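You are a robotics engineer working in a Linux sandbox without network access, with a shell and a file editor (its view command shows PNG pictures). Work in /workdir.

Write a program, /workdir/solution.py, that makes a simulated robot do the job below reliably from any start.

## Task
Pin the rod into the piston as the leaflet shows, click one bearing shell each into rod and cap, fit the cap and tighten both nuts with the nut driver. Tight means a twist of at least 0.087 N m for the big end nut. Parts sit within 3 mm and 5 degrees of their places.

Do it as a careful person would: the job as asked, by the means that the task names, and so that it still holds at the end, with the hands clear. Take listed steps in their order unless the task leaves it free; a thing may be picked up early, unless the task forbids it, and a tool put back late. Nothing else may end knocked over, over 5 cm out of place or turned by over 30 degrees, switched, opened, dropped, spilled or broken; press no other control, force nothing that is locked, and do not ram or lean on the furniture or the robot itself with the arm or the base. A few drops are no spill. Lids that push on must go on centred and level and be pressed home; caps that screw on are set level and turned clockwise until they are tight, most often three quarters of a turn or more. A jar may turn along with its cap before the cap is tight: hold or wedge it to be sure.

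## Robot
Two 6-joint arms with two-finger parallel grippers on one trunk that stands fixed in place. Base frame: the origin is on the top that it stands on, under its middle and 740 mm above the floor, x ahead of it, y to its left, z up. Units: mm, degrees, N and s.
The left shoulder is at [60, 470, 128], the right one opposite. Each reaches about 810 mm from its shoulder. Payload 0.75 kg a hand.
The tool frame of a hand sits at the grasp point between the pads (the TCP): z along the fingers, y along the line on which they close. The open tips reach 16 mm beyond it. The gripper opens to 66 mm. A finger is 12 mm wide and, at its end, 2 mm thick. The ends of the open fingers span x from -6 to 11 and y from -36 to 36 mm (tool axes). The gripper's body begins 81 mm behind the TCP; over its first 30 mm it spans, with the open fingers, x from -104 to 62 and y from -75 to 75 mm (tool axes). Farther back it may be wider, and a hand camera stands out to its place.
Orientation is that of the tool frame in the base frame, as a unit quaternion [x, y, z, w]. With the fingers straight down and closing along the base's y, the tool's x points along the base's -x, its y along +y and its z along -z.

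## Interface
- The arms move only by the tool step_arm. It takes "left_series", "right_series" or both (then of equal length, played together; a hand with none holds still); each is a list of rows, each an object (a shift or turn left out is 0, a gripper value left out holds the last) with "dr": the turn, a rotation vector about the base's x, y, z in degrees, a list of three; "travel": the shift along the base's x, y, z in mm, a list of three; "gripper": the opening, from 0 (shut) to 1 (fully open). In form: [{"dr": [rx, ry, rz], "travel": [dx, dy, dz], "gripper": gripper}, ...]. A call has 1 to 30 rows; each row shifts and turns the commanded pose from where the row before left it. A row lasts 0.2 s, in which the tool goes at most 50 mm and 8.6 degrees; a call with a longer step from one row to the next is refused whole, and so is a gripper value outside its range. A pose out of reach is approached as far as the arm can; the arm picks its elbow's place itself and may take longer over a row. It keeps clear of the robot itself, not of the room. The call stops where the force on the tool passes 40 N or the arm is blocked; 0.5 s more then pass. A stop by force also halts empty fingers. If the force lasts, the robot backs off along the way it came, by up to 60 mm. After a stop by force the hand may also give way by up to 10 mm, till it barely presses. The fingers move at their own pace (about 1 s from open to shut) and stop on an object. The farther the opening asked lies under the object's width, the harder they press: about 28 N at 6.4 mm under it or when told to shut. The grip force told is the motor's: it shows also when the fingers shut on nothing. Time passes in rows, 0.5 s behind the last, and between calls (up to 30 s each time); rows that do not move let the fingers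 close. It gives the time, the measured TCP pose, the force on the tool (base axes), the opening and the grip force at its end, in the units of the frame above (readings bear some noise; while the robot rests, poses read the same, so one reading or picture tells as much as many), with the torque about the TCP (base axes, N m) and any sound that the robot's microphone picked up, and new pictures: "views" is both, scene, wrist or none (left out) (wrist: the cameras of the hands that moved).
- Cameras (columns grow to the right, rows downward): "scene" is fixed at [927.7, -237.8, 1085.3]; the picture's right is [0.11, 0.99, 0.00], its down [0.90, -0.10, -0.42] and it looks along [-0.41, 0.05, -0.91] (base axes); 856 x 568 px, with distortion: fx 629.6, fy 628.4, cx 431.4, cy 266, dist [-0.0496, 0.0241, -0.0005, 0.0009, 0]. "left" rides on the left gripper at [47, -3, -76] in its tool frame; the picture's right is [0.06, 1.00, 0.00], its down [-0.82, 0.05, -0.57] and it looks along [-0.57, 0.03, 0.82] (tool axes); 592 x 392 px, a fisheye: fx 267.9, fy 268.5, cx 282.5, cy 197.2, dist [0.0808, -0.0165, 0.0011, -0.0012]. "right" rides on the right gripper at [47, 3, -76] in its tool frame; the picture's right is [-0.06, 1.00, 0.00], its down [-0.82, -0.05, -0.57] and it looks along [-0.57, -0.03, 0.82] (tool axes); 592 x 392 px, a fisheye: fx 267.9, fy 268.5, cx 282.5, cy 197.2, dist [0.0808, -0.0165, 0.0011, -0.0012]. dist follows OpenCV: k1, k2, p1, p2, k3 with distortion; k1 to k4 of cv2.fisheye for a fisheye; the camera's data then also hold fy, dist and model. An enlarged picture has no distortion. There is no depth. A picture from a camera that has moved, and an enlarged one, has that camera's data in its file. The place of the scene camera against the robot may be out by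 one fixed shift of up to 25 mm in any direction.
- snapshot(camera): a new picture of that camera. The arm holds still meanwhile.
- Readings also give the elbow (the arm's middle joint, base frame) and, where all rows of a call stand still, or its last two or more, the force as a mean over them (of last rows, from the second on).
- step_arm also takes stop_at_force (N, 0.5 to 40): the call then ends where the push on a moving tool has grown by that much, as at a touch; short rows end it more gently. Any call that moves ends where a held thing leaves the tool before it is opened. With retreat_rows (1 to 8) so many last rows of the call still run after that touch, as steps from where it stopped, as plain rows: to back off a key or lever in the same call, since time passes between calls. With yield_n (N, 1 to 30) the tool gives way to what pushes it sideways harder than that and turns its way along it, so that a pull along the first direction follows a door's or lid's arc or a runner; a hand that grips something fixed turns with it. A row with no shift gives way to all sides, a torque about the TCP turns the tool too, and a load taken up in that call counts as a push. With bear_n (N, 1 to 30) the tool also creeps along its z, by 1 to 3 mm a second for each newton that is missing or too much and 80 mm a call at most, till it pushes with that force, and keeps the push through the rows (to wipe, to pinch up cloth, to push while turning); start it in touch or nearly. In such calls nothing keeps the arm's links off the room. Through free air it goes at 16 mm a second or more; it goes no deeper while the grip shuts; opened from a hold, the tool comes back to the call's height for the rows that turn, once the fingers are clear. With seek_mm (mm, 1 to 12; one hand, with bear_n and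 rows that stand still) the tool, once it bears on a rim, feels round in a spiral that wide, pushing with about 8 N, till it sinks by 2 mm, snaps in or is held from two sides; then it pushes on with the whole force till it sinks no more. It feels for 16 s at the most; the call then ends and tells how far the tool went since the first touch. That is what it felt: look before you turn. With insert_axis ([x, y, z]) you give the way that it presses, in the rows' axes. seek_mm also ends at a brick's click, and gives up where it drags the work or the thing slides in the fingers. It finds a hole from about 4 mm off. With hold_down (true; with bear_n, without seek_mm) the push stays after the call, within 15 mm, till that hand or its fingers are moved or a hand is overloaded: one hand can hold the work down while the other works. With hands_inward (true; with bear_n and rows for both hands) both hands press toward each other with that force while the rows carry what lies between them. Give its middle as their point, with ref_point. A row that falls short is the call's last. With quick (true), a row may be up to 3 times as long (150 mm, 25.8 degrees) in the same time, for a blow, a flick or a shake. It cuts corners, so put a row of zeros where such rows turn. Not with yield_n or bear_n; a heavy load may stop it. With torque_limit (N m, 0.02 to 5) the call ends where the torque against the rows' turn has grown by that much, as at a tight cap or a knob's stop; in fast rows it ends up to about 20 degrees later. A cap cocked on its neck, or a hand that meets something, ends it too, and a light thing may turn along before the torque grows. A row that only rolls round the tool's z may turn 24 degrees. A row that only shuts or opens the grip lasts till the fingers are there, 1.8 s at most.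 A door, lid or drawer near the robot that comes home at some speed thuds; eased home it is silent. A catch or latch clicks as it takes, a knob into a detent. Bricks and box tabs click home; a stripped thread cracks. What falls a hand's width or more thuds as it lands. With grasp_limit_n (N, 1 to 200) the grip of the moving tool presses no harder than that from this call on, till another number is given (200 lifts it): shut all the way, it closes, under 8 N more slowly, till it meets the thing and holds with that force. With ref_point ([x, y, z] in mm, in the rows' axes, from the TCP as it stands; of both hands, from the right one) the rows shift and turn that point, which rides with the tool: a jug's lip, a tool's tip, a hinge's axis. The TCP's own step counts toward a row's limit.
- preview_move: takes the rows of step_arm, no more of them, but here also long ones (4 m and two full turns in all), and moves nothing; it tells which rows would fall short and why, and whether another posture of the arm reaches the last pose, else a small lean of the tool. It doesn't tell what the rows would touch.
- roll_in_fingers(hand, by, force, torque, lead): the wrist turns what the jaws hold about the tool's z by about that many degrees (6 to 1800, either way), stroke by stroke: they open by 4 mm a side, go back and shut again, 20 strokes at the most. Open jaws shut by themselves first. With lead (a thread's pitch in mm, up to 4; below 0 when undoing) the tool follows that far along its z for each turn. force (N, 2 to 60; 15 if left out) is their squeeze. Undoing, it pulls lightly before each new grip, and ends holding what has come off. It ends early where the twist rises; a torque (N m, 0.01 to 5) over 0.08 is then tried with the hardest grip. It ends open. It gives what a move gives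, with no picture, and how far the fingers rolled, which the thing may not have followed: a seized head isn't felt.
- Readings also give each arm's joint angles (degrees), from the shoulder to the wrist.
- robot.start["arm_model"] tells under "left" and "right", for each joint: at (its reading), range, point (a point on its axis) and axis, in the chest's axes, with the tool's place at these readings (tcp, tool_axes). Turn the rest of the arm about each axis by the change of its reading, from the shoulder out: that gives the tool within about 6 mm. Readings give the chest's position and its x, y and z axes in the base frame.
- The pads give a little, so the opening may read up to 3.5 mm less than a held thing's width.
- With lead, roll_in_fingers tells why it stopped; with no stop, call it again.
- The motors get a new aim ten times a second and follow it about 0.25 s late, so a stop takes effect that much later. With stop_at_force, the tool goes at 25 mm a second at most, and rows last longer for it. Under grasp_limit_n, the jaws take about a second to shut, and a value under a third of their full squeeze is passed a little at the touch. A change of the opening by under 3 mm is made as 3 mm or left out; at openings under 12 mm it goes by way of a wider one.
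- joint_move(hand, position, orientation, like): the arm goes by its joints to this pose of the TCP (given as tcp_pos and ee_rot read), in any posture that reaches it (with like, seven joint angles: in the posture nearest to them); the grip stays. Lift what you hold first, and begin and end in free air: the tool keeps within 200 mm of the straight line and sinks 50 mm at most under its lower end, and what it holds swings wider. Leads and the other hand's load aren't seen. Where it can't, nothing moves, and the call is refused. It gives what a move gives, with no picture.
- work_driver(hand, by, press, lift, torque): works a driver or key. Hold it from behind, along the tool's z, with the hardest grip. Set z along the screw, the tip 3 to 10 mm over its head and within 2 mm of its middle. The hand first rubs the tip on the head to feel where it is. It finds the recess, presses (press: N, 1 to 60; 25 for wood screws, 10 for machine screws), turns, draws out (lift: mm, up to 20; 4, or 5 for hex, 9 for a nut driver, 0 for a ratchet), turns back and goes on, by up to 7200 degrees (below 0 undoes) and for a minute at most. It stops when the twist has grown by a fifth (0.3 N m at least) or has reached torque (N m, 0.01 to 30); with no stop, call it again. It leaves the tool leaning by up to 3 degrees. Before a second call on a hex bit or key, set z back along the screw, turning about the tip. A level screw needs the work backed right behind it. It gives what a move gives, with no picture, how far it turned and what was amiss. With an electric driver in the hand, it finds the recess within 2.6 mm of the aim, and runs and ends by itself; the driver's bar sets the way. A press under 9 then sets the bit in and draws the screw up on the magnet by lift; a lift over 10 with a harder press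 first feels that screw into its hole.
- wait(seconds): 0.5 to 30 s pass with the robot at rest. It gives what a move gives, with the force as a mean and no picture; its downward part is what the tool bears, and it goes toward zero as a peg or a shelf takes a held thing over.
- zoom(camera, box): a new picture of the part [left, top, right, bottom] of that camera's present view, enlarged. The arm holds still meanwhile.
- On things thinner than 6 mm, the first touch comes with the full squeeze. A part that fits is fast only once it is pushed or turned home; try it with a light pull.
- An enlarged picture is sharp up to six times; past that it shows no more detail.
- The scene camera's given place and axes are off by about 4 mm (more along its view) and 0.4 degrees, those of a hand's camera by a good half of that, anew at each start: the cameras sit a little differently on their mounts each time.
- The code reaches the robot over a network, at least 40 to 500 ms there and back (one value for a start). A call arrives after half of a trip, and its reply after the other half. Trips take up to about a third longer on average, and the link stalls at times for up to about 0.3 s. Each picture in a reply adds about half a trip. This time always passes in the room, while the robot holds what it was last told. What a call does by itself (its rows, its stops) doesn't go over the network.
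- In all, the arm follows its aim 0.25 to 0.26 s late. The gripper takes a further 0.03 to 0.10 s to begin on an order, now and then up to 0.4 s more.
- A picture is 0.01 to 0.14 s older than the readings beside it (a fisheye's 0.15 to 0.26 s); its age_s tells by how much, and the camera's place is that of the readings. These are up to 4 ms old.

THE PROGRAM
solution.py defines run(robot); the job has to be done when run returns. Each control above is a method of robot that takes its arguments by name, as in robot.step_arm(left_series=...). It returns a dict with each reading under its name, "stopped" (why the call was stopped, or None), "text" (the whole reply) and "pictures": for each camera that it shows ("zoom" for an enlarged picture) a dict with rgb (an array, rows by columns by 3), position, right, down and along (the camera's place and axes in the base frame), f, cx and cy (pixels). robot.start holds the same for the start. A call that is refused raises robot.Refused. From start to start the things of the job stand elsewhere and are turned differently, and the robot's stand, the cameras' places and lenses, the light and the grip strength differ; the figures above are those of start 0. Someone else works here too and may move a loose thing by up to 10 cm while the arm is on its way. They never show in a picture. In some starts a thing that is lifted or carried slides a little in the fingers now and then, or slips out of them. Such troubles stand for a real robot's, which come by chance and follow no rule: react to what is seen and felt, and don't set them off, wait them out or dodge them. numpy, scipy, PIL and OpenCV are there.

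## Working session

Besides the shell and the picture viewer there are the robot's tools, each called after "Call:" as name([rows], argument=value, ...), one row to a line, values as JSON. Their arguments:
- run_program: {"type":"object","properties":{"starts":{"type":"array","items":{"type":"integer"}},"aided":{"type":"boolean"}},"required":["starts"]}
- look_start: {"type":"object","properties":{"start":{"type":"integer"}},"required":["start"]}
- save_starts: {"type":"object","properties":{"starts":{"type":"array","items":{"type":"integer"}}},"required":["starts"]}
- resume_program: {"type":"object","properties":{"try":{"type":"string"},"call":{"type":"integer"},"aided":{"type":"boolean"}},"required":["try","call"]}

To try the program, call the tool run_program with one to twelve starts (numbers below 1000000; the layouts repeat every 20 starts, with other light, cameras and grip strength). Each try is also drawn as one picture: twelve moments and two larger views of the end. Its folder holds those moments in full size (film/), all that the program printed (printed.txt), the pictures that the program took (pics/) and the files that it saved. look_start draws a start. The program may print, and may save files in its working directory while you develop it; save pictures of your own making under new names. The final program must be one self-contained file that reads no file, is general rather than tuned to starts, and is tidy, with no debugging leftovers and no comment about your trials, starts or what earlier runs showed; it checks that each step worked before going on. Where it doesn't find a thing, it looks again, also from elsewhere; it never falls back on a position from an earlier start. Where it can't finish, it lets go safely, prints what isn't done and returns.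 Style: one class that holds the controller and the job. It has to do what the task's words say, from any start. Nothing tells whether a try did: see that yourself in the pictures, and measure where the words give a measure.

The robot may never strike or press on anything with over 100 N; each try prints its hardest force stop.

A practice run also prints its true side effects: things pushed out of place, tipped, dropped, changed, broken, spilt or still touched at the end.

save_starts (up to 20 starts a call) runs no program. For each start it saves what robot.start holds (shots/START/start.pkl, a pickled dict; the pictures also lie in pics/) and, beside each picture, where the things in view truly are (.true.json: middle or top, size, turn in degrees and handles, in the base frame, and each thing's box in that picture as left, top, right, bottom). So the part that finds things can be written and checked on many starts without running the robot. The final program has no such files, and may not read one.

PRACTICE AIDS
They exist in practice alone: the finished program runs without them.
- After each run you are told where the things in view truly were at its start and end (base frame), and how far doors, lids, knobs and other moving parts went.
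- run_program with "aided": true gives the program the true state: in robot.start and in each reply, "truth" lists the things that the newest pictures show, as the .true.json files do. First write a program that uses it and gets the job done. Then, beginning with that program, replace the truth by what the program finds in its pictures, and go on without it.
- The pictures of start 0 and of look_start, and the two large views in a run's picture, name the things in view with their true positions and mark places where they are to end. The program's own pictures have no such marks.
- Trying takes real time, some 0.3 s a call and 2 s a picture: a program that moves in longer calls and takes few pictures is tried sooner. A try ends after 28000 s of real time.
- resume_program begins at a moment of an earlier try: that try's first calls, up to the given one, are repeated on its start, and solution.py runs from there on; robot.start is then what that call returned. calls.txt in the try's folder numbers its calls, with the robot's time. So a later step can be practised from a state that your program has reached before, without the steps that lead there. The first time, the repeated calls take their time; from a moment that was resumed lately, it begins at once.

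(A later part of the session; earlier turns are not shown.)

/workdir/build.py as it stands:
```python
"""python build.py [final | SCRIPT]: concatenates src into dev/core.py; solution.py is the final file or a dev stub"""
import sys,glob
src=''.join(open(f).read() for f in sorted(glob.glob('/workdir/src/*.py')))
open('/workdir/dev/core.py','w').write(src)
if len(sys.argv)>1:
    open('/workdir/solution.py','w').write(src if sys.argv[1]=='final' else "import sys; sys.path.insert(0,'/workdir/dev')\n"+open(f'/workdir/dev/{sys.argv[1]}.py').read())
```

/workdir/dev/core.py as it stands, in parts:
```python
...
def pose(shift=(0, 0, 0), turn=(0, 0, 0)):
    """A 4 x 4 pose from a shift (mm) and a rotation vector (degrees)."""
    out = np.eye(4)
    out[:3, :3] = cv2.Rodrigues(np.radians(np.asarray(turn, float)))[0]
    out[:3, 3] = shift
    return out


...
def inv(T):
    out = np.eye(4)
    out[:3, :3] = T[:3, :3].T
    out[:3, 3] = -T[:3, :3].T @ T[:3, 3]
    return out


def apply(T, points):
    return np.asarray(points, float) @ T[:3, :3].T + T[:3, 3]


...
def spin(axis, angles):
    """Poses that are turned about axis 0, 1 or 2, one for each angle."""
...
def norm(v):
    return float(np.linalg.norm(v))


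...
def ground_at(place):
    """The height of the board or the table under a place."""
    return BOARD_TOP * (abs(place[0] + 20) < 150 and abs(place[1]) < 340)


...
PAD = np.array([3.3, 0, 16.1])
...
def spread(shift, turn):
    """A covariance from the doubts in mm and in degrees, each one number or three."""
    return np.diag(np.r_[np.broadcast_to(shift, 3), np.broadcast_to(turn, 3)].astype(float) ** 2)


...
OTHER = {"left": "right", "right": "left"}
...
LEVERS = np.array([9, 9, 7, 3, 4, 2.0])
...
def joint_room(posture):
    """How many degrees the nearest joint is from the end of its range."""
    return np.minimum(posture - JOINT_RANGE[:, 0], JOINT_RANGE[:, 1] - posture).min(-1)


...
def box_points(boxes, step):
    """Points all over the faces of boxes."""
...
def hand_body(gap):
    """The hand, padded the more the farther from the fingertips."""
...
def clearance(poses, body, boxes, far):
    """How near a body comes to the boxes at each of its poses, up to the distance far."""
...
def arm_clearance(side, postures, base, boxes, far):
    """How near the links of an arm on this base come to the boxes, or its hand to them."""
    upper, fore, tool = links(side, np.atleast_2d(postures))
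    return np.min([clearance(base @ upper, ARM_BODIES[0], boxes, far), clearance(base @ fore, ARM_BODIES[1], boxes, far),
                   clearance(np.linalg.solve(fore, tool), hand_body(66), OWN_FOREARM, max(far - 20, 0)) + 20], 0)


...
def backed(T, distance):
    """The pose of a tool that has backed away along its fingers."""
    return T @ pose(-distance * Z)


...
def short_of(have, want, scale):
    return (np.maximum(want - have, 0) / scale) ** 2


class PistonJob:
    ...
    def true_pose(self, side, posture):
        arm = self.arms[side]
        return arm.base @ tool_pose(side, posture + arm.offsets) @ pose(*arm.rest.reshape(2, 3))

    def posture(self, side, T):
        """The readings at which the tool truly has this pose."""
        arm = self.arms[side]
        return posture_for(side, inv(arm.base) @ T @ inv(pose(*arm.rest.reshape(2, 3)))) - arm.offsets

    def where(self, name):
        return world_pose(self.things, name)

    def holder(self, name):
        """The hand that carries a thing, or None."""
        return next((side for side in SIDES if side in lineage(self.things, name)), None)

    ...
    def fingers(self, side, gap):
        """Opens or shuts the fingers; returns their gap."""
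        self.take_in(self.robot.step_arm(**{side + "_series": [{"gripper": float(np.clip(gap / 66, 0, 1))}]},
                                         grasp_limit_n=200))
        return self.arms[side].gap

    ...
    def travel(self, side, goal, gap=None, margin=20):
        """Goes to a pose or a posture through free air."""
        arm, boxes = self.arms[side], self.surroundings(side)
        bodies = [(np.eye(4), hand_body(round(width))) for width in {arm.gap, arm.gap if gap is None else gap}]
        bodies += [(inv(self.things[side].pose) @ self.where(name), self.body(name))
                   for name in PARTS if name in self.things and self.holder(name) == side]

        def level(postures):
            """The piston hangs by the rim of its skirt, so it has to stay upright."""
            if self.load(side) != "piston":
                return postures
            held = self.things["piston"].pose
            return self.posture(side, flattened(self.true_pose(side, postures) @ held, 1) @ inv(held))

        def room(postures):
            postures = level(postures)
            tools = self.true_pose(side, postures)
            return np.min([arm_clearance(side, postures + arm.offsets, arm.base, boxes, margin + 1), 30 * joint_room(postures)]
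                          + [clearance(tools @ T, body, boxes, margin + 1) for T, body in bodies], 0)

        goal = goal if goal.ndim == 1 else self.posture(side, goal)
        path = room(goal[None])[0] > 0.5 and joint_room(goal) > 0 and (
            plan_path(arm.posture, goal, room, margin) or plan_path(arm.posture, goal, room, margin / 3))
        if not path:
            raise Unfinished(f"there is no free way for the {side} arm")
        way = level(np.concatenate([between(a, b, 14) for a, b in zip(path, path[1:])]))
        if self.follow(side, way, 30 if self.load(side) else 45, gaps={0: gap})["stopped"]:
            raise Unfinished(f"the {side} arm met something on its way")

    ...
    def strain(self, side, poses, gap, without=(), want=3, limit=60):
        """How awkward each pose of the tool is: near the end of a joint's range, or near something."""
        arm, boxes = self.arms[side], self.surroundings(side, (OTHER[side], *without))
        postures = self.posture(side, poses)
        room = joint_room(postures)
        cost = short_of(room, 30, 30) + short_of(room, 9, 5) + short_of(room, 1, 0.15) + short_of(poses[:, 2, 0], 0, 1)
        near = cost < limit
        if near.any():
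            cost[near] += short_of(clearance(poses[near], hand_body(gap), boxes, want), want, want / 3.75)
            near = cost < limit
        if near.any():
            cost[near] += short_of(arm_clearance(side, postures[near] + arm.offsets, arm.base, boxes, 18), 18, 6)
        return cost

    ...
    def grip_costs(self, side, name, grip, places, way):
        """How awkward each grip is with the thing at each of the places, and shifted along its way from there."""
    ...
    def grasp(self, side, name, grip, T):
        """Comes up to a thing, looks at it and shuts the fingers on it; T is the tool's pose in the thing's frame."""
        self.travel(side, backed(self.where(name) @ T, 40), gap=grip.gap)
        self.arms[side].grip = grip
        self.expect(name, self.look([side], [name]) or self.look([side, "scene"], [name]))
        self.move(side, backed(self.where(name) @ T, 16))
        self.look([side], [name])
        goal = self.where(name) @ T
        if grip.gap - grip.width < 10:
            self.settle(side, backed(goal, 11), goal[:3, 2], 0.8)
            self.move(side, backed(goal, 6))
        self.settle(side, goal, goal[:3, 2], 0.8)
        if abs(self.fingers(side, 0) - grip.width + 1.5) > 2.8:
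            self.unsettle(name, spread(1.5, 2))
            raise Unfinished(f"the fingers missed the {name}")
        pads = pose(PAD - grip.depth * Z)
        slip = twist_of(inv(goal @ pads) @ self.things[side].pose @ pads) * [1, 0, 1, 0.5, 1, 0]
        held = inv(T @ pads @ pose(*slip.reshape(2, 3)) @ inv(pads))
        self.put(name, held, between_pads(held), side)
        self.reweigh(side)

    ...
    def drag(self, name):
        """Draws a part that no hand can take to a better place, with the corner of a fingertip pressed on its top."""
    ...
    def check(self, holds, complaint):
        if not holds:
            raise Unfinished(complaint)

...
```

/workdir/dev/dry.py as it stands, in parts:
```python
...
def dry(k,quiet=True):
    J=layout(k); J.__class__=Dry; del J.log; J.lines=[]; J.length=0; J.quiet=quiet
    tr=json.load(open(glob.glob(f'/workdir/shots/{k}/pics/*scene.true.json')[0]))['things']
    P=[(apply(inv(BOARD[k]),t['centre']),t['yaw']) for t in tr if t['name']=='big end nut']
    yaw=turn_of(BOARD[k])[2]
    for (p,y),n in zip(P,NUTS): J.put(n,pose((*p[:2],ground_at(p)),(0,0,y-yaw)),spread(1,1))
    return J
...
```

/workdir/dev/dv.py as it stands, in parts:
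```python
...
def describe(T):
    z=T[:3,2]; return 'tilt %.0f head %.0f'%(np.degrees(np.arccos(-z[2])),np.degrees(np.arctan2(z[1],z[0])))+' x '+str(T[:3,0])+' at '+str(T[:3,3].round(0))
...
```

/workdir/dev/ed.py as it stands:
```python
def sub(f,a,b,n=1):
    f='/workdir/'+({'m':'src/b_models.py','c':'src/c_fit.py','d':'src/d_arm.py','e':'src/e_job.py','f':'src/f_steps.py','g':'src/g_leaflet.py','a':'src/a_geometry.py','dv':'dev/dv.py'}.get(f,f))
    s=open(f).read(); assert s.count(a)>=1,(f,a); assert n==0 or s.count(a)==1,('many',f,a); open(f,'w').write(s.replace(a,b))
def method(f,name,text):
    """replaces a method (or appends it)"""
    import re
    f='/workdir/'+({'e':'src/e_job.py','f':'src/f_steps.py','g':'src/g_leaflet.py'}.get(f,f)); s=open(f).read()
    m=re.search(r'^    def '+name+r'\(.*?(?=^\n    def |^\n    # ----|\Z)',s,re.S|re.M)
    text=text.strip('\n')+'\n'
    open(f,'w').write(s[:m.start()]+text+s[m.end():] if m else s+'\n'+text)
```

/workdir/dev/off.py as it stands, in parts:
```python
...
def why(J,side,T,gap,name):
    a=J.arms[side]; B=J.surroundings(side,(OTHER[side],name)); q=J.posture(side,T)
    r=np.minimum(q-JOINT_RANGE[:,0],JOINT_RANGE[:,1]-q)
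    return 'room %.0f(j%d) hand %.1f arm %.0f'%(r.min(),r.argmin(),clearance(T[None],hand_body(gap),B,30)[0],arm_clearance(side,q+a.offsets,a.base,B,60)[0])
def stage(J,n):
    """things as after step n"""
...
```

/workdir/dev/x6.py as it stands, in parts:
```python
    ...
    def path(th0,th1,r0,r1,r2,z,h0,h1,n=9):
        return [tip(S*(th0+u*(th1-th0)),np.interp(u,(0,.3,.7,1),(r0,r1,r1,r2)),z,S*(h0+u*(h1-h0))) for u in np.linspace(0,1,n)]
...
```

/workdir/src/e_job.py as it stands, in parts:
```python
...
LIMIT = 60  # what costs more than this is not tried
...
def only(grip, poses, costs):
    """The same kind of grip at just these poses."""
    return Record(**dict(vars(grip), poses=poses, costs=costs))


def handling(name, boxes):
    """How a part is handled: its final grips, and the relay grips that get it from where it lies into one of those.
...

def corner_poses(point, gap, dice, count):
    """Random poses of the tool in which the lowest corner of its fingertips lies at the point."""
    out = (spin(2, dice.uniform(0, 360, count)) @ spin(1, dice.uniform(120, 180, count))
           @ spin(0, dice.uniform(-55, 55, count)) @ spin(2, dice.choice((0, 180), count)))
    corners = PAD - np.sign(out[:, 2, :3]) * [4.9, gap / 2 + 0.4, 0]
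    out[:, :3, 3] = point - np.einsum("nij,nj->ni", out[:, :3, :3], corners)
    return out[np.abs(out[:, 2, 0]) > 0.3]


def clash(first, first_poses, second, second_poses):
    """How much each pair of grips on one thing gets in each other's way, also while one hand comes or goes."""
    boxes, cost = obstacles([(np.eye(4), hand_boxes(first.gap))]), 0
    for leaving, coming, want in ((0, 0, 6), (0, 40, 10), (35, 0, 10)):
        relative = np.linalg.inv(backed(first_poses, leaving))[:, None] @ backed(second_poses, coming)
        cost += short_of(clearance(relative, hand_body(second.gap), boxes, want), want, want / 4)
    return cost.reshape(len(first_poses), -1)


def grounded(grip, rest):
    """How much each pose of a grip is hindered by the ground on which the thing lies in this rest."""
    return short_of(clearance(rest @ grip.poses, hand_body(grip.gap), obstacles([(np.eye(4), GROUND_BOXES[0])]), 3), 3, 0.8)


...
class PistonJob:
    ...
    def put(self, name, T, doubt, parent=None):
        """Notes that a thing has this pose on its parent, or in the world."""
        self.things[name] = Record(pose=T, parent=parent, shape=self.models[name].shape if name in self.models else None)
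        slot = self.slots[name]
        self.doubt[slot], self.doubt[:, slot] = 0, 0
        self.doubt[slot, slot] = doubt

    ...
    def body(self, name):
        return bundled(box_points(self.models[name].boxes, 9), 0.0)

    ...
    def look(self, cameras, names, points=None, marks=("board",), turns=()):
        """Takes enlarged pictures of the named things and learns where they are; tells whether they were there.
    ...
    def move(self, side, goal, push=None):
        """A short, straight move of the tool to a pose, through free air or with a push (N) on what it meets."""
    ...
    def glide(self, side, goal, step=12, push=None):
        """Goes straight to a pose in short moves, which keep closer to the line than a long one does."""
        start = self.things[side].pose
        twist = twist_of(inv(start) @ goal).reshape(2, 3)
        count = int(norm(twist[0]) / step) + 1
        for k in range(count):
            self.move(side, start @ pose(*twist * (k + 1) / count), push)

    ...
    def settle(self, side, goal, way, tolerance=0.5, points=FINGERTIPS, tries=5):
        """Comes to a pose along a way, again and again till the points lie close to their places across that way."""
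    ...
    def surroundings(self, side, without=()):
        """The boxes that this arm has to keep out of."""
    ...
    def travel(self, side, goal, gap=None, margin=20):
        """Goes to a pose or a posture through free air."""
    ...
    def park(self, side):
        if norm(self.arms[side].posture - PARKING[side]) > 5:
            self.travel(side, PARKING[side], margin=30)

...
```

```bash
cd /workdir/dev; cat > /tmp/p14.py <<'E'
import sys; sys.path.insert(0,'/workdir/dev')
from dry import *
for k,n in ((7,'nut 1'),(11,'nut 2'),(15,'nut 2'),(16,'nut 1'),(16,'nut 2')):
    J=dry(k); stage(J,6); print('LAYOUT',k,n,J.where(n)[:3,3],'leaflet',J.where('leaflet')[:3,3])
    o=J.travel
    def tr(side,goal,gap=None,**kw):
        if goal.ndim==2: print('  travel',side,describe(goal),'gap',gap,why(J,side,goal,gap,n),'| down',why(J,side,pose(-15*Z)@goal,gap,n),J.posture(side,goal).round())
        return o(side,goal,gap,**kw)
    J.travel=tr
    g=J.glide
    def gl(side,goal,*a):
        print('  glide',describe(goal),why(J,side,pose(2.5*Z)@goal,round(J.arms[side].gap),n)); return g(side,goal,*a)
    J.glide=gl
    t=time.time()
    try: J.drag(n); print('  ->',J.where(n)[:3,3],f'{time.time()-t:.1f}s')
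    except Unfinished as e: print('!!',e)
E
python /tmp/p14.py; sed -n 1,222p ../src/d_arm.py
```

```text
LAYOUT 7 nut 1 [ -32. -123.   15.] leaflet [-215.37   84.56    1.04]
  travel left tilt 62 head -38 x [-0.56 -0.01 -0.83] at [ -54. -142.   64.] gap 66 room 8(j4) hand 7.5 arm -10 | down room 7(j4) hand 1.6 arm -10 [-58.  54.  55.  62.  20. -90.]
!! there is no free way for the left arm
LAYOUT 11 nut 2 [139. 222.   0.] leaflet [-246.45  -44.43    1.18]
  travel left tilt 31 head -49 x [-0.91  0.11 -0.41] at [141. 227.  41.] gap 0 room 12(j1) hand 8.8 arm 60 | down room 11(j1) hand 3.6 arm 53 [-24.  52.  48. -16.  52.  -7.]
  glide tilt 31 head -49 x [-0.91  0.11 -0.41] at [164. 297.  24.] room 12(j1) hand 8.9 arm 60
  -> [161.84 291.87   0.  ] 0.8s
LAYOUT 15 nut 2 [94.  2. 15.] leaflet [-233.3    50.78    1.07]
  travel right tilt 55 head 72 x [-0.62  0.58  0.52] at [113.  -2.  70.] gap 66 room 5(j1) hand 1.3 arm 35 | down room 4(j1) hand 1.3 arm 24 [30. 59. 40. 50. 46. 63.]
  glide tilt 55 head 72 x [-0.62  0.58  0.52] at [ 80. -68.  53.] room 19(j1) hand -0.5 arm 43
  -> [ 60.59 -64.13  15.  ] 4.9s
LAYOUT 16 nut 1 [  44.34 -126.5    15.  ] leaflet [-217.4   -49.26    1.02]
  travel left tilt 57 head -118 x [-0.78 -0.04  0.63] at [  66. -137.   67.] gap 66 room 15(j1) hand 4.7 arm 60 | down room 13(j1) hand 3.0 arm 60 [-42.  49.  60. -59.  30. -65.]
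  glide tilt 57 head -118 x [-0.78 -0.04  0.63] at [ 114. -115.   50.] room 17(j1) hand 3.0 arm 60
  -> [  93.01 -104.63   15.  ] 5.2s
LAYOUT 16 nut 2 [ 136.97 -104.58    0.  ] leaflet [-217.4   -49.26    1.02]
  travel left tilt 43 head -118 x [ 0.01 -0.77  0.63] at [110. -90.  45.] gap 66 room 20(j1) hand 11.2 arm 60 | down room 18(j1) hand 3.4 arm 60 [ -39.   44.   67.  -39.   37. -143.]
  glide tilt 43 head -118 x [ 0.01 -0.77  0.63] at [129. -74.  28.] room 21(j1) hand 7.0 arm 60
  -> [155.37 -88.56   0.  ] 3.3s


# ---------------------------------------------------------------- the arms
# A posture is six joint angles in degrees, told as for the right arm. Functions of postures take any number of them.

SIDES = ("left", "right")
OTHER = {"left": "right", "right": "left"}
SHOULDERS = {"left": np.array([60.0, 470, 128]), "right": np.array([60.0, -470, 128])}
ELBOW, FOREARM, HAND_LENGTH = np.array([60.0, 0, 300]), 300.0, 199.7
JOINT_RANGE = np.array([(-150, 150), (-95, 64), (33, 165), (-168, 168), (12, 112), (-168, 168)], float)
JOINT_SIGNS = {"left": np.array([-1, 1, 1, -1, 1, -1]), "right": np.ones(6)}
LEVERS = np.array([9, 9, 7, 3, 4, 2.0])
COMPLIANCE = np.array([0.55, 0.2, 0.18, 0.73, 0.39, 2.6])
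ARM_BOXES = [np.array([(-14, 20, -18, 18, 60, 282), (-16, 70, -38, 38, 282, 318)], float),
             np.array([(-15, 15, -45, 45, -14, 30), (-25, 25, -25, 25, 30, 170), (-32, 32, -32, 32, 170, 320)], float)]
ROOM_BOXES = np.array([(-70, 70, -70, 70, 0, 900), (-300, 480, -1100, -640, 0, 320)], float)
FOOT_BOXES = np.array([(-100, 100, -100, 100, -128, -90), (-55, 55, -55, 55, -90, 45)], float)


def links(side, posture):
    """The poses of upper arm, forearm and tool in the base frame."""
    q = np.asarray(posture, float).T
    upper = pose(SHOULDERS[side]) @ spin(2, q[0]) @ spin(1, q[1])
    fore = upper @ pose(ELBOW) @ spin(1, q[2])
    return upper, fore, fore @ pose(FOREARM * Z) @ spin(2, q[3]) @ spin(1, q[4]) @ spin(2, q[5]) @ pose(HAND_LENGTH * Z)


def tool_pose(side, posture):
    return links(side, posture)[2]


def jacobian(side, posture):
    """The tool's twist, in its own axes, for a degree of each joint."""
    back = inv(tool_pose(side, posture))
    return np.array([twist_of(back @ T) * 100 for T in tool_pose(side, posture + 0.01 * np.eye(6))]).T


def posture_for(side, T):
    """The posture that gives the tool this pose in the base frame, with a straight elbow where it is too far."""
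    x, y, z = (T[..., :3, 3] - HAND_LENGTH * T[..., :3, 2] - SHOULDERS[side]).T
    upper, offset = norm(ELBOW), np.degrees(np.arctan2(ELBOW[0], ELBOW[2]))
    bend = np.arccos(np.clip((x * x + y * y + z * z - upper ** 2 - FOREARM ** 2) / (2 * upper * FOREARM), -1, 1))
    lean = np.arctan2(np.hypot(x, y), z) - np.arctan2(FOREARM * np.sin(bend), upper + FOREARM * np.cos(bend))
    heading, lean, bend = np.degrees([np.arctan2(y, x), lean, bend])
    W = spin(1, -lean - bend) @ spin(2, -heading) @ T
    wrist = np.degrees([np.arctan2(W[..., 1, 2], W[..., 0, 2]), np.arccos(W[..., 2, 2].clip(-1, 1)),
                        np.arctan2(W[..., 2, 1], -W[..., 2, 0])])
    return np.array([heading, lean - offset, bend + offset, *wrist]).T


def joint_room(posture):
    """How many degrees the nearest joint is from the end of its range."""
    return np.minimum(posture - JOINT_RANGE[:, 0], JOINT_RANGE[:, 1] - posture).min(-1)


def sag(posture):
    """How far the joints hang beyond their command under the arm's weight."""
    upper, fore, tool = (T[..., :3, :3] for T in links("right", posture))
    hand, across = tool @ [-0.1, 0, 1], upper[..., 1]
    axes = Z, across, across, fore[..., 2], unit(np.cross(fore[..., 2], tool[..., 2])), tool[..., 2]
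    loads = (hand, upper @ [0.21, 0, 0.83] + 0.56 * fore[..., 2] + 0.13 * hand, 0.44 * fore[..., 2] + 0.09 * hand,
             0.43 * hand, 0.23 * hand, 1.7 * hand)
    return np.stack([np.cross(load, axis)[..., 2] for axis, load in zip(axes, loads)], -1)


def slack(posture, moves):
    """How far the command has to lead each joint to get it through its friction, on moves of this size."""
    full = [0.15, 0.28, 0.48, 0.19, 0.23, 0.18] + np.abs(sag(posture)) * [0, 0.5, 0, 0.2, 0, 0]
    return full - [-0.02, 0.12, 0.16, 0.16, 0.15, 0.1] * np.exp(-np.abs(moves) / [0.15, 0.2, 0.3, 0.3, 0.3, 0.3])


def give(side, posture, force, point=PAD):
    """How far the joints give under a force, told in the tool's axes, on a point of the tool."""
    return COMPLIANCE * (jacobian(side, posture).T @ np.r_[force * 0.0573, np.cross(point, force) / 1000])


def read_pose(reply, side):
    return pose(reply[side + "_tcp_pos"], Rotation.from_quat(reply[side + "_ee_rot"]).as_rotvec(degrees=True))


def read_posture(reply, side):
    """The joint readings, made finer by the reading of the tool's pose."""
    q = np.delete(np.array(reply[side + "_joint angles"], float), 2) * JOINT_SIGNS[side]
    weights = 1 / np.array([0.1, 0.1, 0.1, 0.04, 0.04, 0.04])
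    miss = twist_of(inv(tool_pose(side, q)) @ read_pose(reply, side))
    return q + np.linalg.lstsq(np.r_[jacobian(side, q) * weights[:, None], np.eye(6) / 0.04],
                               np.r_[miss * weights, np.zeros(6)], rcond=None)[0]


# ---------------------------------------------------------------- keeping clear

def box_points(boxes, step):
    """Points all over the faces of boxes."""
    out = []
    for box in boxes:
        grid = np.stack(np.meshgrid(*[np.linspace(a, b, int((b - a) / step) + 2) for a, b in box.reshape(3, 2)]), -1)
        grid = grid.reshape(-1, 3)
        out.append(grid[np.isclose(np.repeat(grid, 2, 1), box).any(1)])
    return np.concatenate(out)


def bundled(points, pads, size=16):
    """A body of points, each with a padding, sorted into small bundles that can be passed over when far."""
    groups = [np.arange(len(points))]
    while max(map(len, groups)) > size:
        group = groups.pop(int(np.argmax([len(g) for g in groups])))
        groups += np.array_split(group[np.argsort(points[group, np.ptp(points[group], axis=0).argmax()])], 2)
    index = np.array([np.resize(g, size) for g in groups])
    points, pads = points[index].astype(np.float32), np.broadcast_to(pads, len(points))[index].astype(np.float32)
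    centres = points.mean(1)
    return Record(points=points, pads=pads, centres=centres,
                  radii=(np.linalg.norm(points - centres[:, None], axis=2) + pads).max(1))


@functools.cache
def hand_body(gap):
    """The hand, padded the more the farther from the fingertips."""
    heights = np.r_[16.1, 13:-10:-3, -12:-77:-6]
    sections = np.array(FINGER_SECTIONS)[::-1]
    sections = np.array([heights] + [np.interp(heights, sections[:, 0], sections[:, k]) for k in range(1, 5)]).T
    points = [box_points([np.array([x0, x1, gap / 2 + y0, gap / 2 + y1, z, z])], 4 if z > -12 else 9)
              for z, x0, x1, y0, y1 in sections]
    points = np.unique(np.concatenate(points), axis=0)
    points = np.r_[points, points * [1, -1, 1], box_points(PALM_BOXES, 16)]
    return bundled(points, 0.045 * (PAD[2] - points[:, 2]))


def forearm_body():
    """A flat fork at the elbow, and round from there on."""
    fork, axis = box_points(ARM_BOXES[1][:1], 22), np.outer(np.linspace(30, 300, 28), Z)
    return bundled(np.r_[fork, axis], np.r_[np.full(len(fork), 5), np.interp(axis[:, 2], (100, 190), (30, 39))])


ARM_BODIES = [bundled(box_points(ARM_BOXES[0], 22), 6.0), forearm_body()]


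def obstacles(placed):
    """(pose, boxes) pairs as the ways into each box's own frame and its half sizes."""
    boxes = [(T, box.reshape(3, 2)) for T, some in placed for box in np.asarray(some, float).reshape(-1, 6)]
    return Record(back=np.array([inv(T @ pose(box.mean(1))) for T, box in boxes], np.float32)[:, :3],
                  half=np.array([np.ptp(box, axis=1) / 2 for _, box in boxes], np.float32))


def box_distance(points, half):
    beyond = np.abs(points) - half
    outside = np.maximum(beyond, 0)
    inside = np.minimum(np.maximum(np.maximum(beyond[..., 0], beyond[..., 1]), beyond[..., 2]), 0)
    return np.sqrt(np.einsum("...i,...i", outside, outside)) + inside


def clearance(poses, body, boxes, far):
    """How near a body comes to the boxes at each of its poses, up to the distance far."""
    poses = poses.reshape(-1, 1, 4, 4)
    if len(poses) > 1000:
        return np.concatenate([clearance(some, body, boxes, far) for some in np.array_split(poses, len(poses) // 500)])
    local = boxes.back @ poses.astype(np.float32)
    out = np.full(len(local), float(far))
    middle = body.centres.mean(0)
    size = (np.linalg.norm(body.centres - middle, axis=1) + body.radii).max()
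    n, b = np.nonzero(box_distance(local[..., :3] @ middle + local[..., 3], boxes.half) < size + far)
    R, shift, half = local[n, b, :, :3].transpose(0, 2, 1), local[n, b, None, :, 3], boxes.half[b, None]
    k, c = np.nonzero(box_distance(body.centres @ R + shift, half) < body.radii + far)
    np.minimum.at(out, n[k], (box_distance(body.points[c] @ R[k] + shift[k], half[k]) - body.pads[c]).min(1))
    return out


OWN_FOREARM = obstacles([(np.eye(4), (-25, 25, -25, 25, 0, 215))])


def arm_clearance(side, postures, base, boxes, far):
    """How near the links of an arm on this base come to the boxes, or its hand to them."""
    upper, fore, tool = links(side, np.atleast_2d(postures))
    return np.min([clearance(base @ upper, ARM_BODIES[0], boxes, far), clearance(base @ fore, ARM_BODIES[1], boxes, far),
                   clearance(np.linalg.solve(fore, tool), hand_body(66), OWN_FOREARM, max(far - 20, 0)) + 20], 0)


def between(a, b, step):
    """Postures from a to b, without a, about step mm apart."""
    return np.linspace(a, b, int(norm((b - a) * LEVERS) / step) + 2)[1:]


def plan_path(start, goal, room, margin):
    """Postures between which the arm can go straight and keep the margin (less near ends that have less), or None."""
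    ends = np.array([start, goal])
    have = room(ends) - 0.5
    dice = np.random.default_rng(0)

    def free_part(a, b):
        way = between(a, b, 14)
        away = np.linalg.norm((way[:, None] - ends) * LEVERS, axis=2)
        good = room(way) >= np.minimum(margin, (have + 0.15 * np.maximum(away - 25, 0)).min(1))
        return way if good.all() else way[:good.argmin()]

    def free(a, b):
        way = free_part(a, b)
        return len(way) and np.allclose(way[-1], b)

    def grow(tree, aim):
        near = min(tree, key=lambda path: norm((path[-1] - aim) * LEVERS))
        way = free_part(near[-1], aim)
        arrived = len(way) and np.allclose(way[-1], aim)
        if len(way) > 2 or arrived:
            tree.append(near + [way[-1 if arrived else -2]])
        return arrived

    trees = [[start]], [[goal]]
    path = [start, goal] if free(start, goal) else None
    for count in range(400 * (path is None)):
        tree, other = trees[count % 2], trees[1 - count % 2]
        aim = start + (goal - start) * dice.random() + dice.normal(size=6) * (40 + count) / np.sqrt(LEVERS * 3)
        aim = (aim - [0, 15, 0, 0, 0, 0]).clip(*JOINT_RANGE.T)
        grow(tree, aim)
        if len(tree) > 1 and grow(other, tree[-1][-1]):
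            path = trees[0][-1] + trees[1][-1][-2::-1]
            break
    for _ in range(30 * (path is not None and len(path) > 2)):
        i, j = np.sort(dice.choice(len(path) - 1, 2, replace=False))
        a, b = (path[k] + (path[k + 1] - path[k]) * share
                for k, share in zip((i, j), dice.uniform(-0.3, 1.3, 2).clip(0, 1)))
        if free(a, b):
            path = path[:i + 1] + [a, b] + path[j + 1:]
    return path
```

```bash
cd /workdir/dev; python - <<'E'
from ed import *
sub('e','''            cost[near] += short_of(arm_clearance(side, postures[near] + arm.offsets, arm.base, boxes, 18), 18, 6)
''','''            room = arm_clearance(side, postures[near] + arm.offsets, arm.base, boxes, 18)
            cost[near] += short_of(room, 18, 6) + short_of(room, 3, 0.5)
''')
E
cd ..; python build.py; cd dev; python /tmp/p14.py; cat /tmp/p11.py
```

```text
LAYOUT 7 nut 1 [ -32. -123.   15.] leaflet [-215.37   84.56    1.04]
  travel right tilt 44 head 116 x [-0.63 -0.7  -0.34] at [ -22. -127.   54.] gap 0 room 1(j2) hand 1.1 arm 51 | down room 3(j1) hand 1.1 arm 51 [ 25.  61.  34.  44.  88. -34.]
!! there is no free way for the right arm
LAYOUT 11 nut 2 [139. 222.   0.] leaflet [-246.45  -44.43    1.18]
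  travel left tilt 31 head -49 x [-0.91  0.11 -0.41] at [141. 227.  41.] gap 0 room 12(j1) hand 8.8 arm 60 | down room 11(j1) hand 3.6 arm 53 [-24.  52.  48. -16.  52.  -7.]
  glide tilt 31 head -49 x [-0.91  0.11 -0.41] at [164. 297.  24.] room 12(j1) hand 8.9 arm 60
  -> [161.84 291.87   0.  ] 0.7s
LAYOUT 15 nut 2 [94.  2. 15.] leaflet [-233.3    50.78    1.07]
  travel right tilt 55 head 72 x [-0.62  0.58  0.52] at [113.  -2.  70.] gap 66 room 5(j1) hand 1.3 arm 35 | down room 4(j1) hand 1.3 arm 24 [30. 59. 40. 50. 46. 63.]
  glide tilt 55 head 72 x [-0.62  0.58  0.52] at [ 80. -68.  53.] room 19(j1) hand -0.5 arm 43
  -> [ 60.59 -64.13  15.  ] 4.8s
LAYOUT 16 nut 1 [  44.34 -126.5    15.  ] leaflet [-217.4   -49.26    1.02]
  travel left tilt 57 head -118 x [-0.78 -0.04  0.63] at [  66. -137.   67.] gap 66 room 15(j1) hand 4.7 arm 60 | down room 13(j1) hand 3.0 arm 60 [-42.  49.  60. -59.  30. -65.]
  glide tilt 57 head -118 x [-0.78 -0.04  0.63] at [ 114. -115.   50.] room 17(j1) hand 3.0 arm 60
  -> [  93.01 -104.63   15.  ] 5.6s
LAYOUT 16 nut 2 [ 136.97 -104.58    0.  ] leaflet [-217.4   -49.26    1.02]
  travel left tilt 43 head -118 x [ 0.01 -0.77  0.63] at [110. -90.  45.] gap 66 room 20(j1) hand 11.2 arm 60 | down room 18(j1) hand 3.4 arm 60 [ -39.   44.   67.  -39.   37. -143.]
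  glide tilt 43 head -118 x [ 0.01 -0.77  0.63] at [129. -74.  28.] room 21(j1) hand 7.0 arm 60
  -> [155.37 -88.56   0.  ] 3.9s
import sys; sys.path.insert(0,'/workdir/dev')
from dry import *
def late(J):
    J.things['piston'].pose=spin(2,180); J.things['rod'].pose=pose(166*Z); J.put('pin',pose(46*Z),spread(1,1),'piston')
    J.put('shell 2',np.eye(4),spread(1,1),'rod'); J.put('shell 1',np.eye(4),spread(1,1),'cap'); J.put('cap',spin(0,180),spread(1,1),'rod')
dice=np.random.default_rng(0); N=60000
for k in map(int,sys.argv[1].split(',')):
  J=dry(k); late(J)
  for n in NUTS:
    p=J.where(n)[:3,3]; print('LAYOUT',k,n,p.round(),turn_of(J.where(n))[2].round())
    for kind,smax in (('flat',0),('side15',15),('side25',25),('one',80)):
        head,tilt,st,roll=dice.uniform(0,360,N),dice.uniform(0,65,N),dice.uniform(-smax,smax,N),dice.choice([0,180],N)
        R=spin(2,head)@spin(1,180-tilt)@spin(0,st)@spin(2,roll)
        gap=15 if kind!='one' else 0
        for gap in ([15] if kind!='one' else [0,66]):
            T=R.copy()
            low=-np.sign(R[:,2,0])[:,None]*4.9*X+PAD
            if kind=='one':
                low=low-np.sign(R[:,2,1])[:,None]*gap/2*Y; T[:,:3,3]=p+7*Z-np.einsum('nij,nj->ni',R[:,:3,:3],low); off=0*head
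            else:
                off=dice.uniform(0,1,N); low=PAD+(low-PAD)*off[:,None]
                T[:,:3,3]=p+5*Z-np.einsum('nij,nj->ni',R[:,:3,:3],low)
            best=None
            for side in SIDES:
                ok=np.nonzero(joint_room(J.posture(side,T))>1)[0]
                if not len(ok): continue
                ok=ok[:9000]; c=np.concatenate([J.strain(side,T[o],gap,[n]) for o in np.array_split(ok,len(ok)//1000+1)]); i=ok[c.argmin()]
                if best is None or c.min()<best[0]: best=(c.min(),side,i)
            if best: c,side,i=best; print('  ',kind,gap,side,'%.1f'%c,'head %.0f tilt %.0f side %.0f roll %d off %.1f'%(head[i],tilt[i],st[i],roll[i],off[i]),why(J,side,T[i],gap,n))
```

```bash
cd /workdir/dev; cat > /tmp/p15.py <<'E'
import sys; sys.path.insert(0,'/workdir/dev')
from dry import *
def cp(point,gap,a):
    out = spin(2, a[:,0]) @ spin(1, 180-a[:,1]) @ spin(0, a[:,2]) @ spin(2, a[:,3])
    corners = PAD - np.sign(out[:, 2, :3]) * [4.9, gap / 2 + 0.4, 0]
    out[:, :3, 3] = point - np.einsum("nij,nj->ni", out[:, :3, :3], corners)
    return out
dice=np.random.default_rng(0)
for k,n in ((7,'nut 1'),(15,'nut 2'),(16,'nut 1')):
    J=dry(k); stage(J,6); p=J.where(n)[:3,3]+9*Z; print('LAYOUT',k,n,p)
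    for side in SIDES:
      for gap in (0,33,66):
        a=dice.uniform((0,0,-60,0),(360,75,60,360),(40000,4)); a[:,3]=180*(a[:,3]>180)
        a=a[joint_room(J.posture(side,cp(p,gap,a)))>-3][:2500]
        if not len(a): continue
        for sd in (6,3,1.5,0):
            T=cp(p,gap,a); c=J.strain(side,T,gap,[n],limit=300)+short_of(np.abs(T[:,2,0]),0.3,0.05)
            a=a[np.argsort(c)[:15]]
            if sd: a=np.r_[a,(a[:,None]+dice.normal(0,sd,(15,40,4))*[1,1,1,1]).reshape(-1,4)]
        T=cp(p,gap,a)[0]
        print('  ',side,gap,'%.1f'%c.min(),a[0].round(),why(J,side,T,gap,n),'| up',why(J,side,pose(15*Z)@T,gap,n),'| back',why(J,side,backed(T,30),gap,n))
E
python /tmp/p15.py; ls /workdir/shots/7/pics
```

```text
LAYOUT 7 nut 1 [ -32. -123.   24.]
   left 0 300.1 [260.  29. -32.   0.] room 3(j2) hand -10.8 arm -9 | up room 1(j2) hand -10.8 arm -9 | back room 12(j1) hand -6.7 arm -9
   left 33 300.1 [266.  42. -62.   5.] room 7(j1) hand -10.8 arm -20 | up room 8(j1) hand -7.9 arm -17 | back room 13(j1) hand -3.3 arm -19
   left 66 300.0 [351.  38.  44. 184.] room 1(j5) hand -10.8 arm -9 | up room -2(j5) hand -10.8 arm -9 | back room 9(j5) hand -7.3 arm 9
   right 0 1.0 [ 49.  17. -34. 181.] room 7(j1) hand 3.2 arm 29 | up room 6(j2) hand 3.9 arm 29 | back room 5(j2) hand -1.1 arm 29
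   right 33 22.4 [207.   0.  58.  -7.] room 2(j1) hand 1.6 arm 28 | up room 3(j1) hand 1.6 arm 28 | back room 2(j1) hand 6.1 arm 28
   right 66 0.9 [13. 51. 39.  4.] room 14(j1) hand 3.1 arm 18 | up room 16(j1) hand 3.8 arm 23 | back room 15(j1) hand 10.7 arm 6
LAYOUT 15 nut 2 [94.  2. 24.]
   left 0 43.2 [248.  54. -29.  -2.] room 1(j1) hand -1.9 arm 29 | up room 2(j1) hand -1.9 arm 39 | back room 8(j1) hand 2.0 arm 31
   left 33 45.8 [231.  32. -44. 180.] room 1(j1) hand -2.2 arm 57 | up room 2(j2) hand -2.2 arm 60 | back room 10(j1) hand -3.6 arm 60
   left 66 22.4 [222.  28. -53. 179.] room 1(j1) hand -0.3 arm 49 | up room 2(j1) hand -0.3 arm 58 | back room 9(j1) hand -0.9 arm 55
   right 0 3.4 [ 10.  25. -48.  -1.] room 2(j1) hand 2.7 arm 18 | up room 3(j1) hand 2.7 arm 28 | back room 8(j1) hand 3.6 arm 43
   right 33 1.8 [118.  41.  32. 164.] room 4(j1) hand 3.0 arm 24 | up room 5(j1) hand 3.0 arm 35 | back room 11(j1) hand 0.2 arm 48
   right 66 1.7 [141.  27.  50. 179.] room 4(j1) hand 2.8 arm 25 | up room 5(j1) hand 2.8 arm 36 | back room 11(j1) hand 1.6 arm 47
LAYOUT 16 nut 1 [  44.34 -126.5    24.  ]
   left 0 0.3 [200.  41. -27. 178.] room 13(j1) hand 3.3 arm 60 | up room 15(j1) hand 4.7 arm 60 | back room 19(j1) hand 9.3 arm 60
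   left 33 0.3 [184.  35. -44. 179.] room 15(j1) hand 3.2 arm 60 | up room 16(j1) hand 3.2 arm 60 | back room 16(j4) hand 7.4 arm 60
   left 66 0.3 [179.  29. -49. 178.] room 14(j1) hand 3.3 arm 60 | up room 16(j1) hand 3.3 arm 60 | back room 14(j4) hand 7.0 arm 60
   right 0 1.1 [52. 16. 11. -0.] room 24(j1) hand 2.2 arm 21 | up room 25(j1) hand 4.6 arm 25 | back room 28(j1) hand 4.7 arm 35
   right 33 0.1 [47. 18. 17. -2.] room 26(j1) hand 4.4 arm 28 | up room 27(j1) hand 4.4 arm 31 | back room 30(j1) hand 6.2 arm 43
   right 66 0.1 [ 27.  25.  16. -20.] room 27(j1) hand 4.8 arm 32 | up room 28(j1) hand 4.8 arm 36 | back room 30(j4) hand 2.8 arm 48
000_left.json
000_left.png
000_left.true.json
000_right.json
000_right.png
000_right.true.json
000_scene.json
000_scene.png
000_scene.true.json
```

View /workdir/shots/7/pics/000_scene.png

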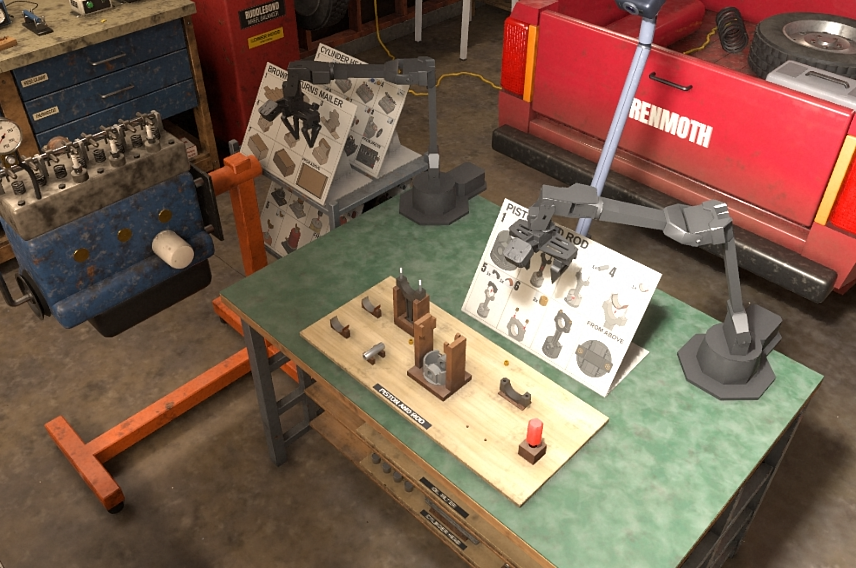

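```bash
cd /workdir/dev; python - <<'E'
from ed import *
import re
s=open('/workdir/src/e_job.py').read()
a=s.index('def corner_poses'); b=s.index('def clash')
s=s[:a]+'''def corner_poses(point, gap, angles):
    """For rows of heading, tilt, side tilt and roll, the tool's poses with the lowest corner of its fingertips at the point."""
    out = spin(2, angles[:, 0]) @ spin(1, 180 - angles[:, 1]) @ spin(0, angles[:, 2]) @ spin(2, angles[:, 3])
    corners = PAD - np.sign(out[:, 2, :3]) * [4.9, gap / 2 + 0.4, 0]
    out[:, :3, 3] = point - np.einsum("nij,nj->ni", out[:, :3, :3], corners)
    return out


'''+s[b:]
open('/workdir/src/e_job.py','w').write(s)
method('f','drag','''
    def touches(self, side, gap, name, point):
        """Poses in which a corner of a hand's fingertips can be set on a point of a part, sifted from random ones."""
        dice = np.random.default_rng(0)
        angles = np.c_[dice.uniform((0, 0, -55), (360, 65, 55), (30000, 3)), dice.choice((0, 180), 30000)]
        angles = angles[joint_room(self.posture(side, corner_poses(point, gap, angles))) > 0][:2400]
        groups = angles[:len(angles) // 12 * 12].reshape(12, -1, 4)
        for jitter in (6, 3, 0) if groups.size else ():
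            poses = corner_poses(point, gap, groups.reshape(-1, 4))
            cost = sum(self.strain(side, pose(up * Z) @ poses, gap, [name], 3 + up / 8) for up in (0, 15))
            cost += short_of(np.abs(poses[:, 2, 0]), 0.3, 0.05)
            groups = groups[np.arange(12), cost.reshape(12, -1).argmin(1), None]
            groups = np.concatenate([groups, groups + dice.normal(0, jitter, (12, 8 * jitter, 4))], 1)
        return corner_poses(point, gap, groups.reshape(-1, 4))

    def slides(self, name, top):
        """Free ways for a part to slide along, and how awkward it is to take it at their ends."""
        here, ground = self.where(name), ground_at(top)
        shifts = np.random.default_rng(0).normal(0, 60, (500, 3)) * [1, 1, 0]
        shifts = shifts[[all(ground_at(top + shift + aside) == ground for aside in (-9 * (X + Y), 9 * (X + Y)))
                         and top[0] + shift[0] < 165 for shift in shifts]]
        ways = np.array([[pose(share * shift) for share in np.linspace(0, 1, 13)[1:]] for shift in shifts])
        room = clearance(ways @ pose(2 * Z) @ here, self.body(name), self.surroundings("left", ["right", name]), 2)
        ways = ways[room.reshape(len(ways), -1).min(1) > 1][:90]
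        ends = (ways[:, -1:] @ pose(top) @ spin(2, (0, 30)) @ pose(-top) @ here).reshape(-1, 4, 4)
        taking = [self.grip_costs(side, name, only(grip, grip.poses[few], grip.costs[few]), ends, []).min(1)
                  for side in SIDES for grip in self.handling[name].relays
                  for few in [np.nonzero(grounded(grip, pose(-ground * Z) @ here) < 3)[0][::3]] if len(few) and len(ways)]
        self.check(taking, f"no hand can take the {name}")
        cost = np.min(taking, 0).reshape(-1, 2).mean(1) + np.linalg.norm(ways[:, -1, :3, 3], axis=1) / 25
        return ways[np.argsort(cost)[:45]], np.sort(cost)[:45]

    def drag(self, name):
        """Draws a part that no hand can take to a better place, with the corner of a fingertip pressed on its top."""
        here = self.where(name)
        boxes = np.array([apply(here, box_points([box], 999)) for box in self.models[name].boxes])
        highest = boxes[boxes[:, :, 2].max(1).round().argmax()]
        top = np.r_[highest[:, :2].mean(0), highest[:, 2].max()]
        ways, costs = self.slides(name, top)
        choices = []
        for side, gap in itertools.product(SIDES, (0, 33, 66)):
            poses = self.touches(side, gap, name, top)
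            start = sum(self.strain(side, pose(up * Z) @ poses, gap, [name]) for up in (0, 15))
            for T, first in zip(poses[start < LIMIT], start[start < LIMIT]):
                along = self.strain(side, (ways[:, 1::2] @ T).reshape(-1, 4, 4), gap, [name]).reshape(len(ways), -1)
                cost = costs + first + along.max(1)
                choices.append((cost.min(), side, gap, ways[cost.argmin(), -1], T))
        cost, side, gap, slide, T = min(choices, key=lambda choice: choice[0], default=[np.inf] * 5)
        self.check(cost < 2 * LIMIT, f"no hand can reach the {name}")
        self.park(OTHER[side])
        self.travel(side, pose(15 * Z) @ T, gap=gap)
        self.look([side], [name])
        T = pose(self.where(name)[:3, 3] - here[:3, 3]) @ T
        self.settle(side, pose(2.5 * Z) @ T, -Z, 0.8)
        self.move(side, pose(-2.5 * Z) @ T, 0 * Z)
        self.glide(side, slide @ pose(-2.5 * Z) @ T, 8, 0 * Z)
        self.put(name, pose((self.things[side].pose - T)[:3, 3] * [1, 1, 0]) @ self.where(name), spread(3, 5))
        self.move(side, pose(20 * Z) @ self.things[side].pose, 0 * Z)
        self.lost.add(name)
''')
E
cd ..; python build.py; cd dev; python /tmp/p14.py
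```

```text
LAYOUT 7 nut 1 [ -32. -123.   15.] leaflet [-215.37   84.56    1.04]
  travel right tilt 44 head 116 x [0.76 0.61 0.21] at [ -26. -132.   51.] gap 0 room 6(j1) hand 5.1 arm 28 | down room 5(j1) hand 5.1 arm 29 [ 25.  58.  41.  44.  85. 156.]
!! there is no free way for the right arm
LAYOUT 11 nut 2 [139. 222.   0.] leaflet [-246.45  -44.43    1.18]
  travel left tilt 33 head -47 x [-0.91  0.03 -0.42] at [140. 228.  41.] gap 0 room 14(j1) hand 5.2 arm 60 | down room 13(j1) hand 3.0 arm 47 [-24.  50.  53. -17.  47.  -9.]
  glide tilt 33 head -47 x [-0.91  0.03 -0.42] at [163. 298.  24.] room 14(j1) hand 8.9 arm 60
  -> [161.84 291.87   0.  ] 1.9s
LAYOUT 15 nut 2 [94.  2. 15.] leaflet [-233.3    50.78    1.07]
  travel right tilt 51 head 79 x [-0.88 -0.18 -0.43] at [99. -9. 53.] gap 0 room 2(j1) hand 1.8 arm 29 | down room 1(j1) hand 1.7 arm 19 [ 29.  62.  36.  47.  54. -12.]
  glide tilt 51 head 79 x [-0.88 -0.18 -0.43] at [116. -99.  35.] room 9(j1) hand 6.9 arm 59
  -> [111.64 -88.59  15.  ] 13.0s
LAYOUT 16 nut 1 [  44.34 -126.5    15.  ] leaflet [-217.4   -49.26    1.02]
  travel left tilt 55 head -118 x [-0.79 -0.06  0.6 ] at [  57. -127.   59.] gap 33 room 16(j1) hand 4.7 arm 60 | down room 14(j1) hand 3.3 arm 60 [-43.  48.  63. -55.  30. -69.]
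!! there is no free way for the left arm
LAYOUT 16 nut 2 [ 136.97 -104.58    0.  ] leaflet [-217.4   -49.26    1.02]
  travel left tilt 41 head -117 x [-0.07 -0.77  0.63] at [110. -88.  43.] gap 66 room 20(j1) hand 11.2 arm 60 | down room 18(j1) hand 3.5 arm 60 [ -40.   44.   66.  -35.   38. -142.]
  glide tilt 41 head -117 x [-0.07 -0.77  0.63] at [127. -77.  26.] room 20(j1) hand 6.7 arm 60
  -> [153.88 -93.73   0.  ] 9.9s
```

```bash
cd /workdir/dev; python - <<'E'
from ed import *
sub('e','''        bodies = [(np.eye(4), hand_body(round(width))) for width in {arm.gap, arm.gap if gap is None else gap}]
        bodies += [(inv(self.things[side].pose) @ self.where(name), self.body(name))
                   for name in PARTS if name in self.things and self.holder(name) == side]
''','''        bodies = [(np.eye(4), hand_body(round(arm.gap)), 0 if gap is None else 0.2)]
        bodies += [] if gap is None else [(np.eye(4), hand_body(round(gap)), 0)]
        bodies += [(inv(self.things[side].pose) @ self.where(name), self.body(name), 0)
                   for name in PARTS if name in self.things and self.holder(name) == side]
''')
sub('e','''            tools = self.true_pose(side, postures)
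            return np.min([arm_clearance(side, postures + arm.offsets, arm.base, boxes, margin + 1), 30 * joint_room(postures)]
                          + [clearance(tools @ T, body, boxes, margin + 1) for T, body in bodies], 0)
''','''            tools, gone = self.true_pose(side, postures), np.linalg.norm((postures - arm.posture) * LEVERS, axis=1)
            return np.min([arm_clearance(side, postures + arm.offsets, arm.base, boxes, margin + 1), 30 * joint_room(postures)]
                          + [clearance(tools @ T, body, boxes, margin + 1) + fading * gone for T, body, fading in bodies], 0)
''')
sub('e','"""Goes to a pose or a posture through free air."""','"""Goes to a pose or a posture through free air; the fingers change their gap as it sets out."""')
sub('g','''        self.fingers(side, 0)
        self.travel(side, self.where("piston") @ pose((self.things["pin"].pose[0, 3] + 10) * X) @ T)''','''        self.travel(side, self.where("piston") @ pose((self.things["pin"].pose[0, 3] + 10) * X) @ T, gap=0)''')
E
cd ..; python build.py; cd dev; python /tmp/p14.py
```

```text
LAYOUT 7 nut 1 [ -32. -123.   15.] leaflet [-215.37   84.56    1.04]
  travel right tilt 44 head 116 x [0.76 0.61 0.21] at [ -26. -132.   51.] gap 0 room 6(j1) hand 5.1 arm 28 | down room 5(j1) hand 5.1 arm 29 [ 25.  58.  41.  44.  85. 156.]
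  glide tilt 44 head 116 x [0.76 0.61 0.21] at [   1. -233.   34.] room 8(j1) hand 6.9 arm 30
  -> [  -4.78 -224.41   15.  ] 10.6s
LAYOUT 11 nut 2 [139. 222.   0.] leaflet [-246.45  -44.43    1.18]
  travel left tilt 33 head -47 x [-0.91  0.03 -0.42] at [140. 228.  41.] gap 0 room 14(j1) hand 5.2 arm 60 | down room 13(j1) hand 3.0 arm 47 [-24.  50.  53. -17.  47.  -9.]
  glide tilt 33 head -47 x [-0.91  0.03 -0.42] at [163. 298.  24.] room 14(j1) hand 8.9 arm 60
  -> [161.84 291.87   0.  ] 2.0s
LAYOUT 15 nut 2 [94.  2. 15.] leaflet [-233.3    50.78    1.07]
  travel right tilt 51 head 79 x [-0.88 -0.18 -0.43] at [99. -9. 53.] gap 0 room 2(j1) hand 1.8 arm 29 | down room 1(j1) hand 1.7 arm 19 [ 29.  62.  36.  47.  54. -12.]
  glide tilt 51 head 79 x [-0.88 -0.18 -0.43] at [116. -99.  35.] room 9(j1) hand 6.9 arm 59
  -> [111.64 -88.59  15.  ] 12.8s
LAYOUT 16 nut 1 [  44.34 -126.5    15.  ] leaflet [-217.4   -49.26    1.02]
  travel left tilt 55 head -118 x [-0.79 -0.06  0.6 ] at [  57. -127.   59.] gap 33 room 16(j1) hand 4.7 arm 60 | down room 14(j1) hand 3.3 arm 60 [-43.  48.  63. -55.  30. -69.]
  glide tilt 55 head -118 x [-0.79 -0.06  0.6 ] at [ 106. -105.   41.] room 18(j1) hand 3.3 arm 60
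  -> [  93.01 -104.63   15.  ] 16.9s
LAYOUT 16 nut 2 [ 136.97 -104.58    0.  ] leaflet [-217.4   -49.26    1.02]
  travel left tilt 41 head -117 x [-0.07 -0.77  0.63] at [110. -88.  43.] gap 66 room 20(j1) hand 11.2 arm 60 | down room 18(j1) hand 3.5 arm 60 [ -40.   44.   66.  -35.   38. -142.]
  glide tilt 41 head -117 x [-0.07 -0.77  0.63] at [127. -77.  26.] room 20(j1) hand 6.7 arm 60
  -> [153.88 -93.73   0.  ] 10.3s
```

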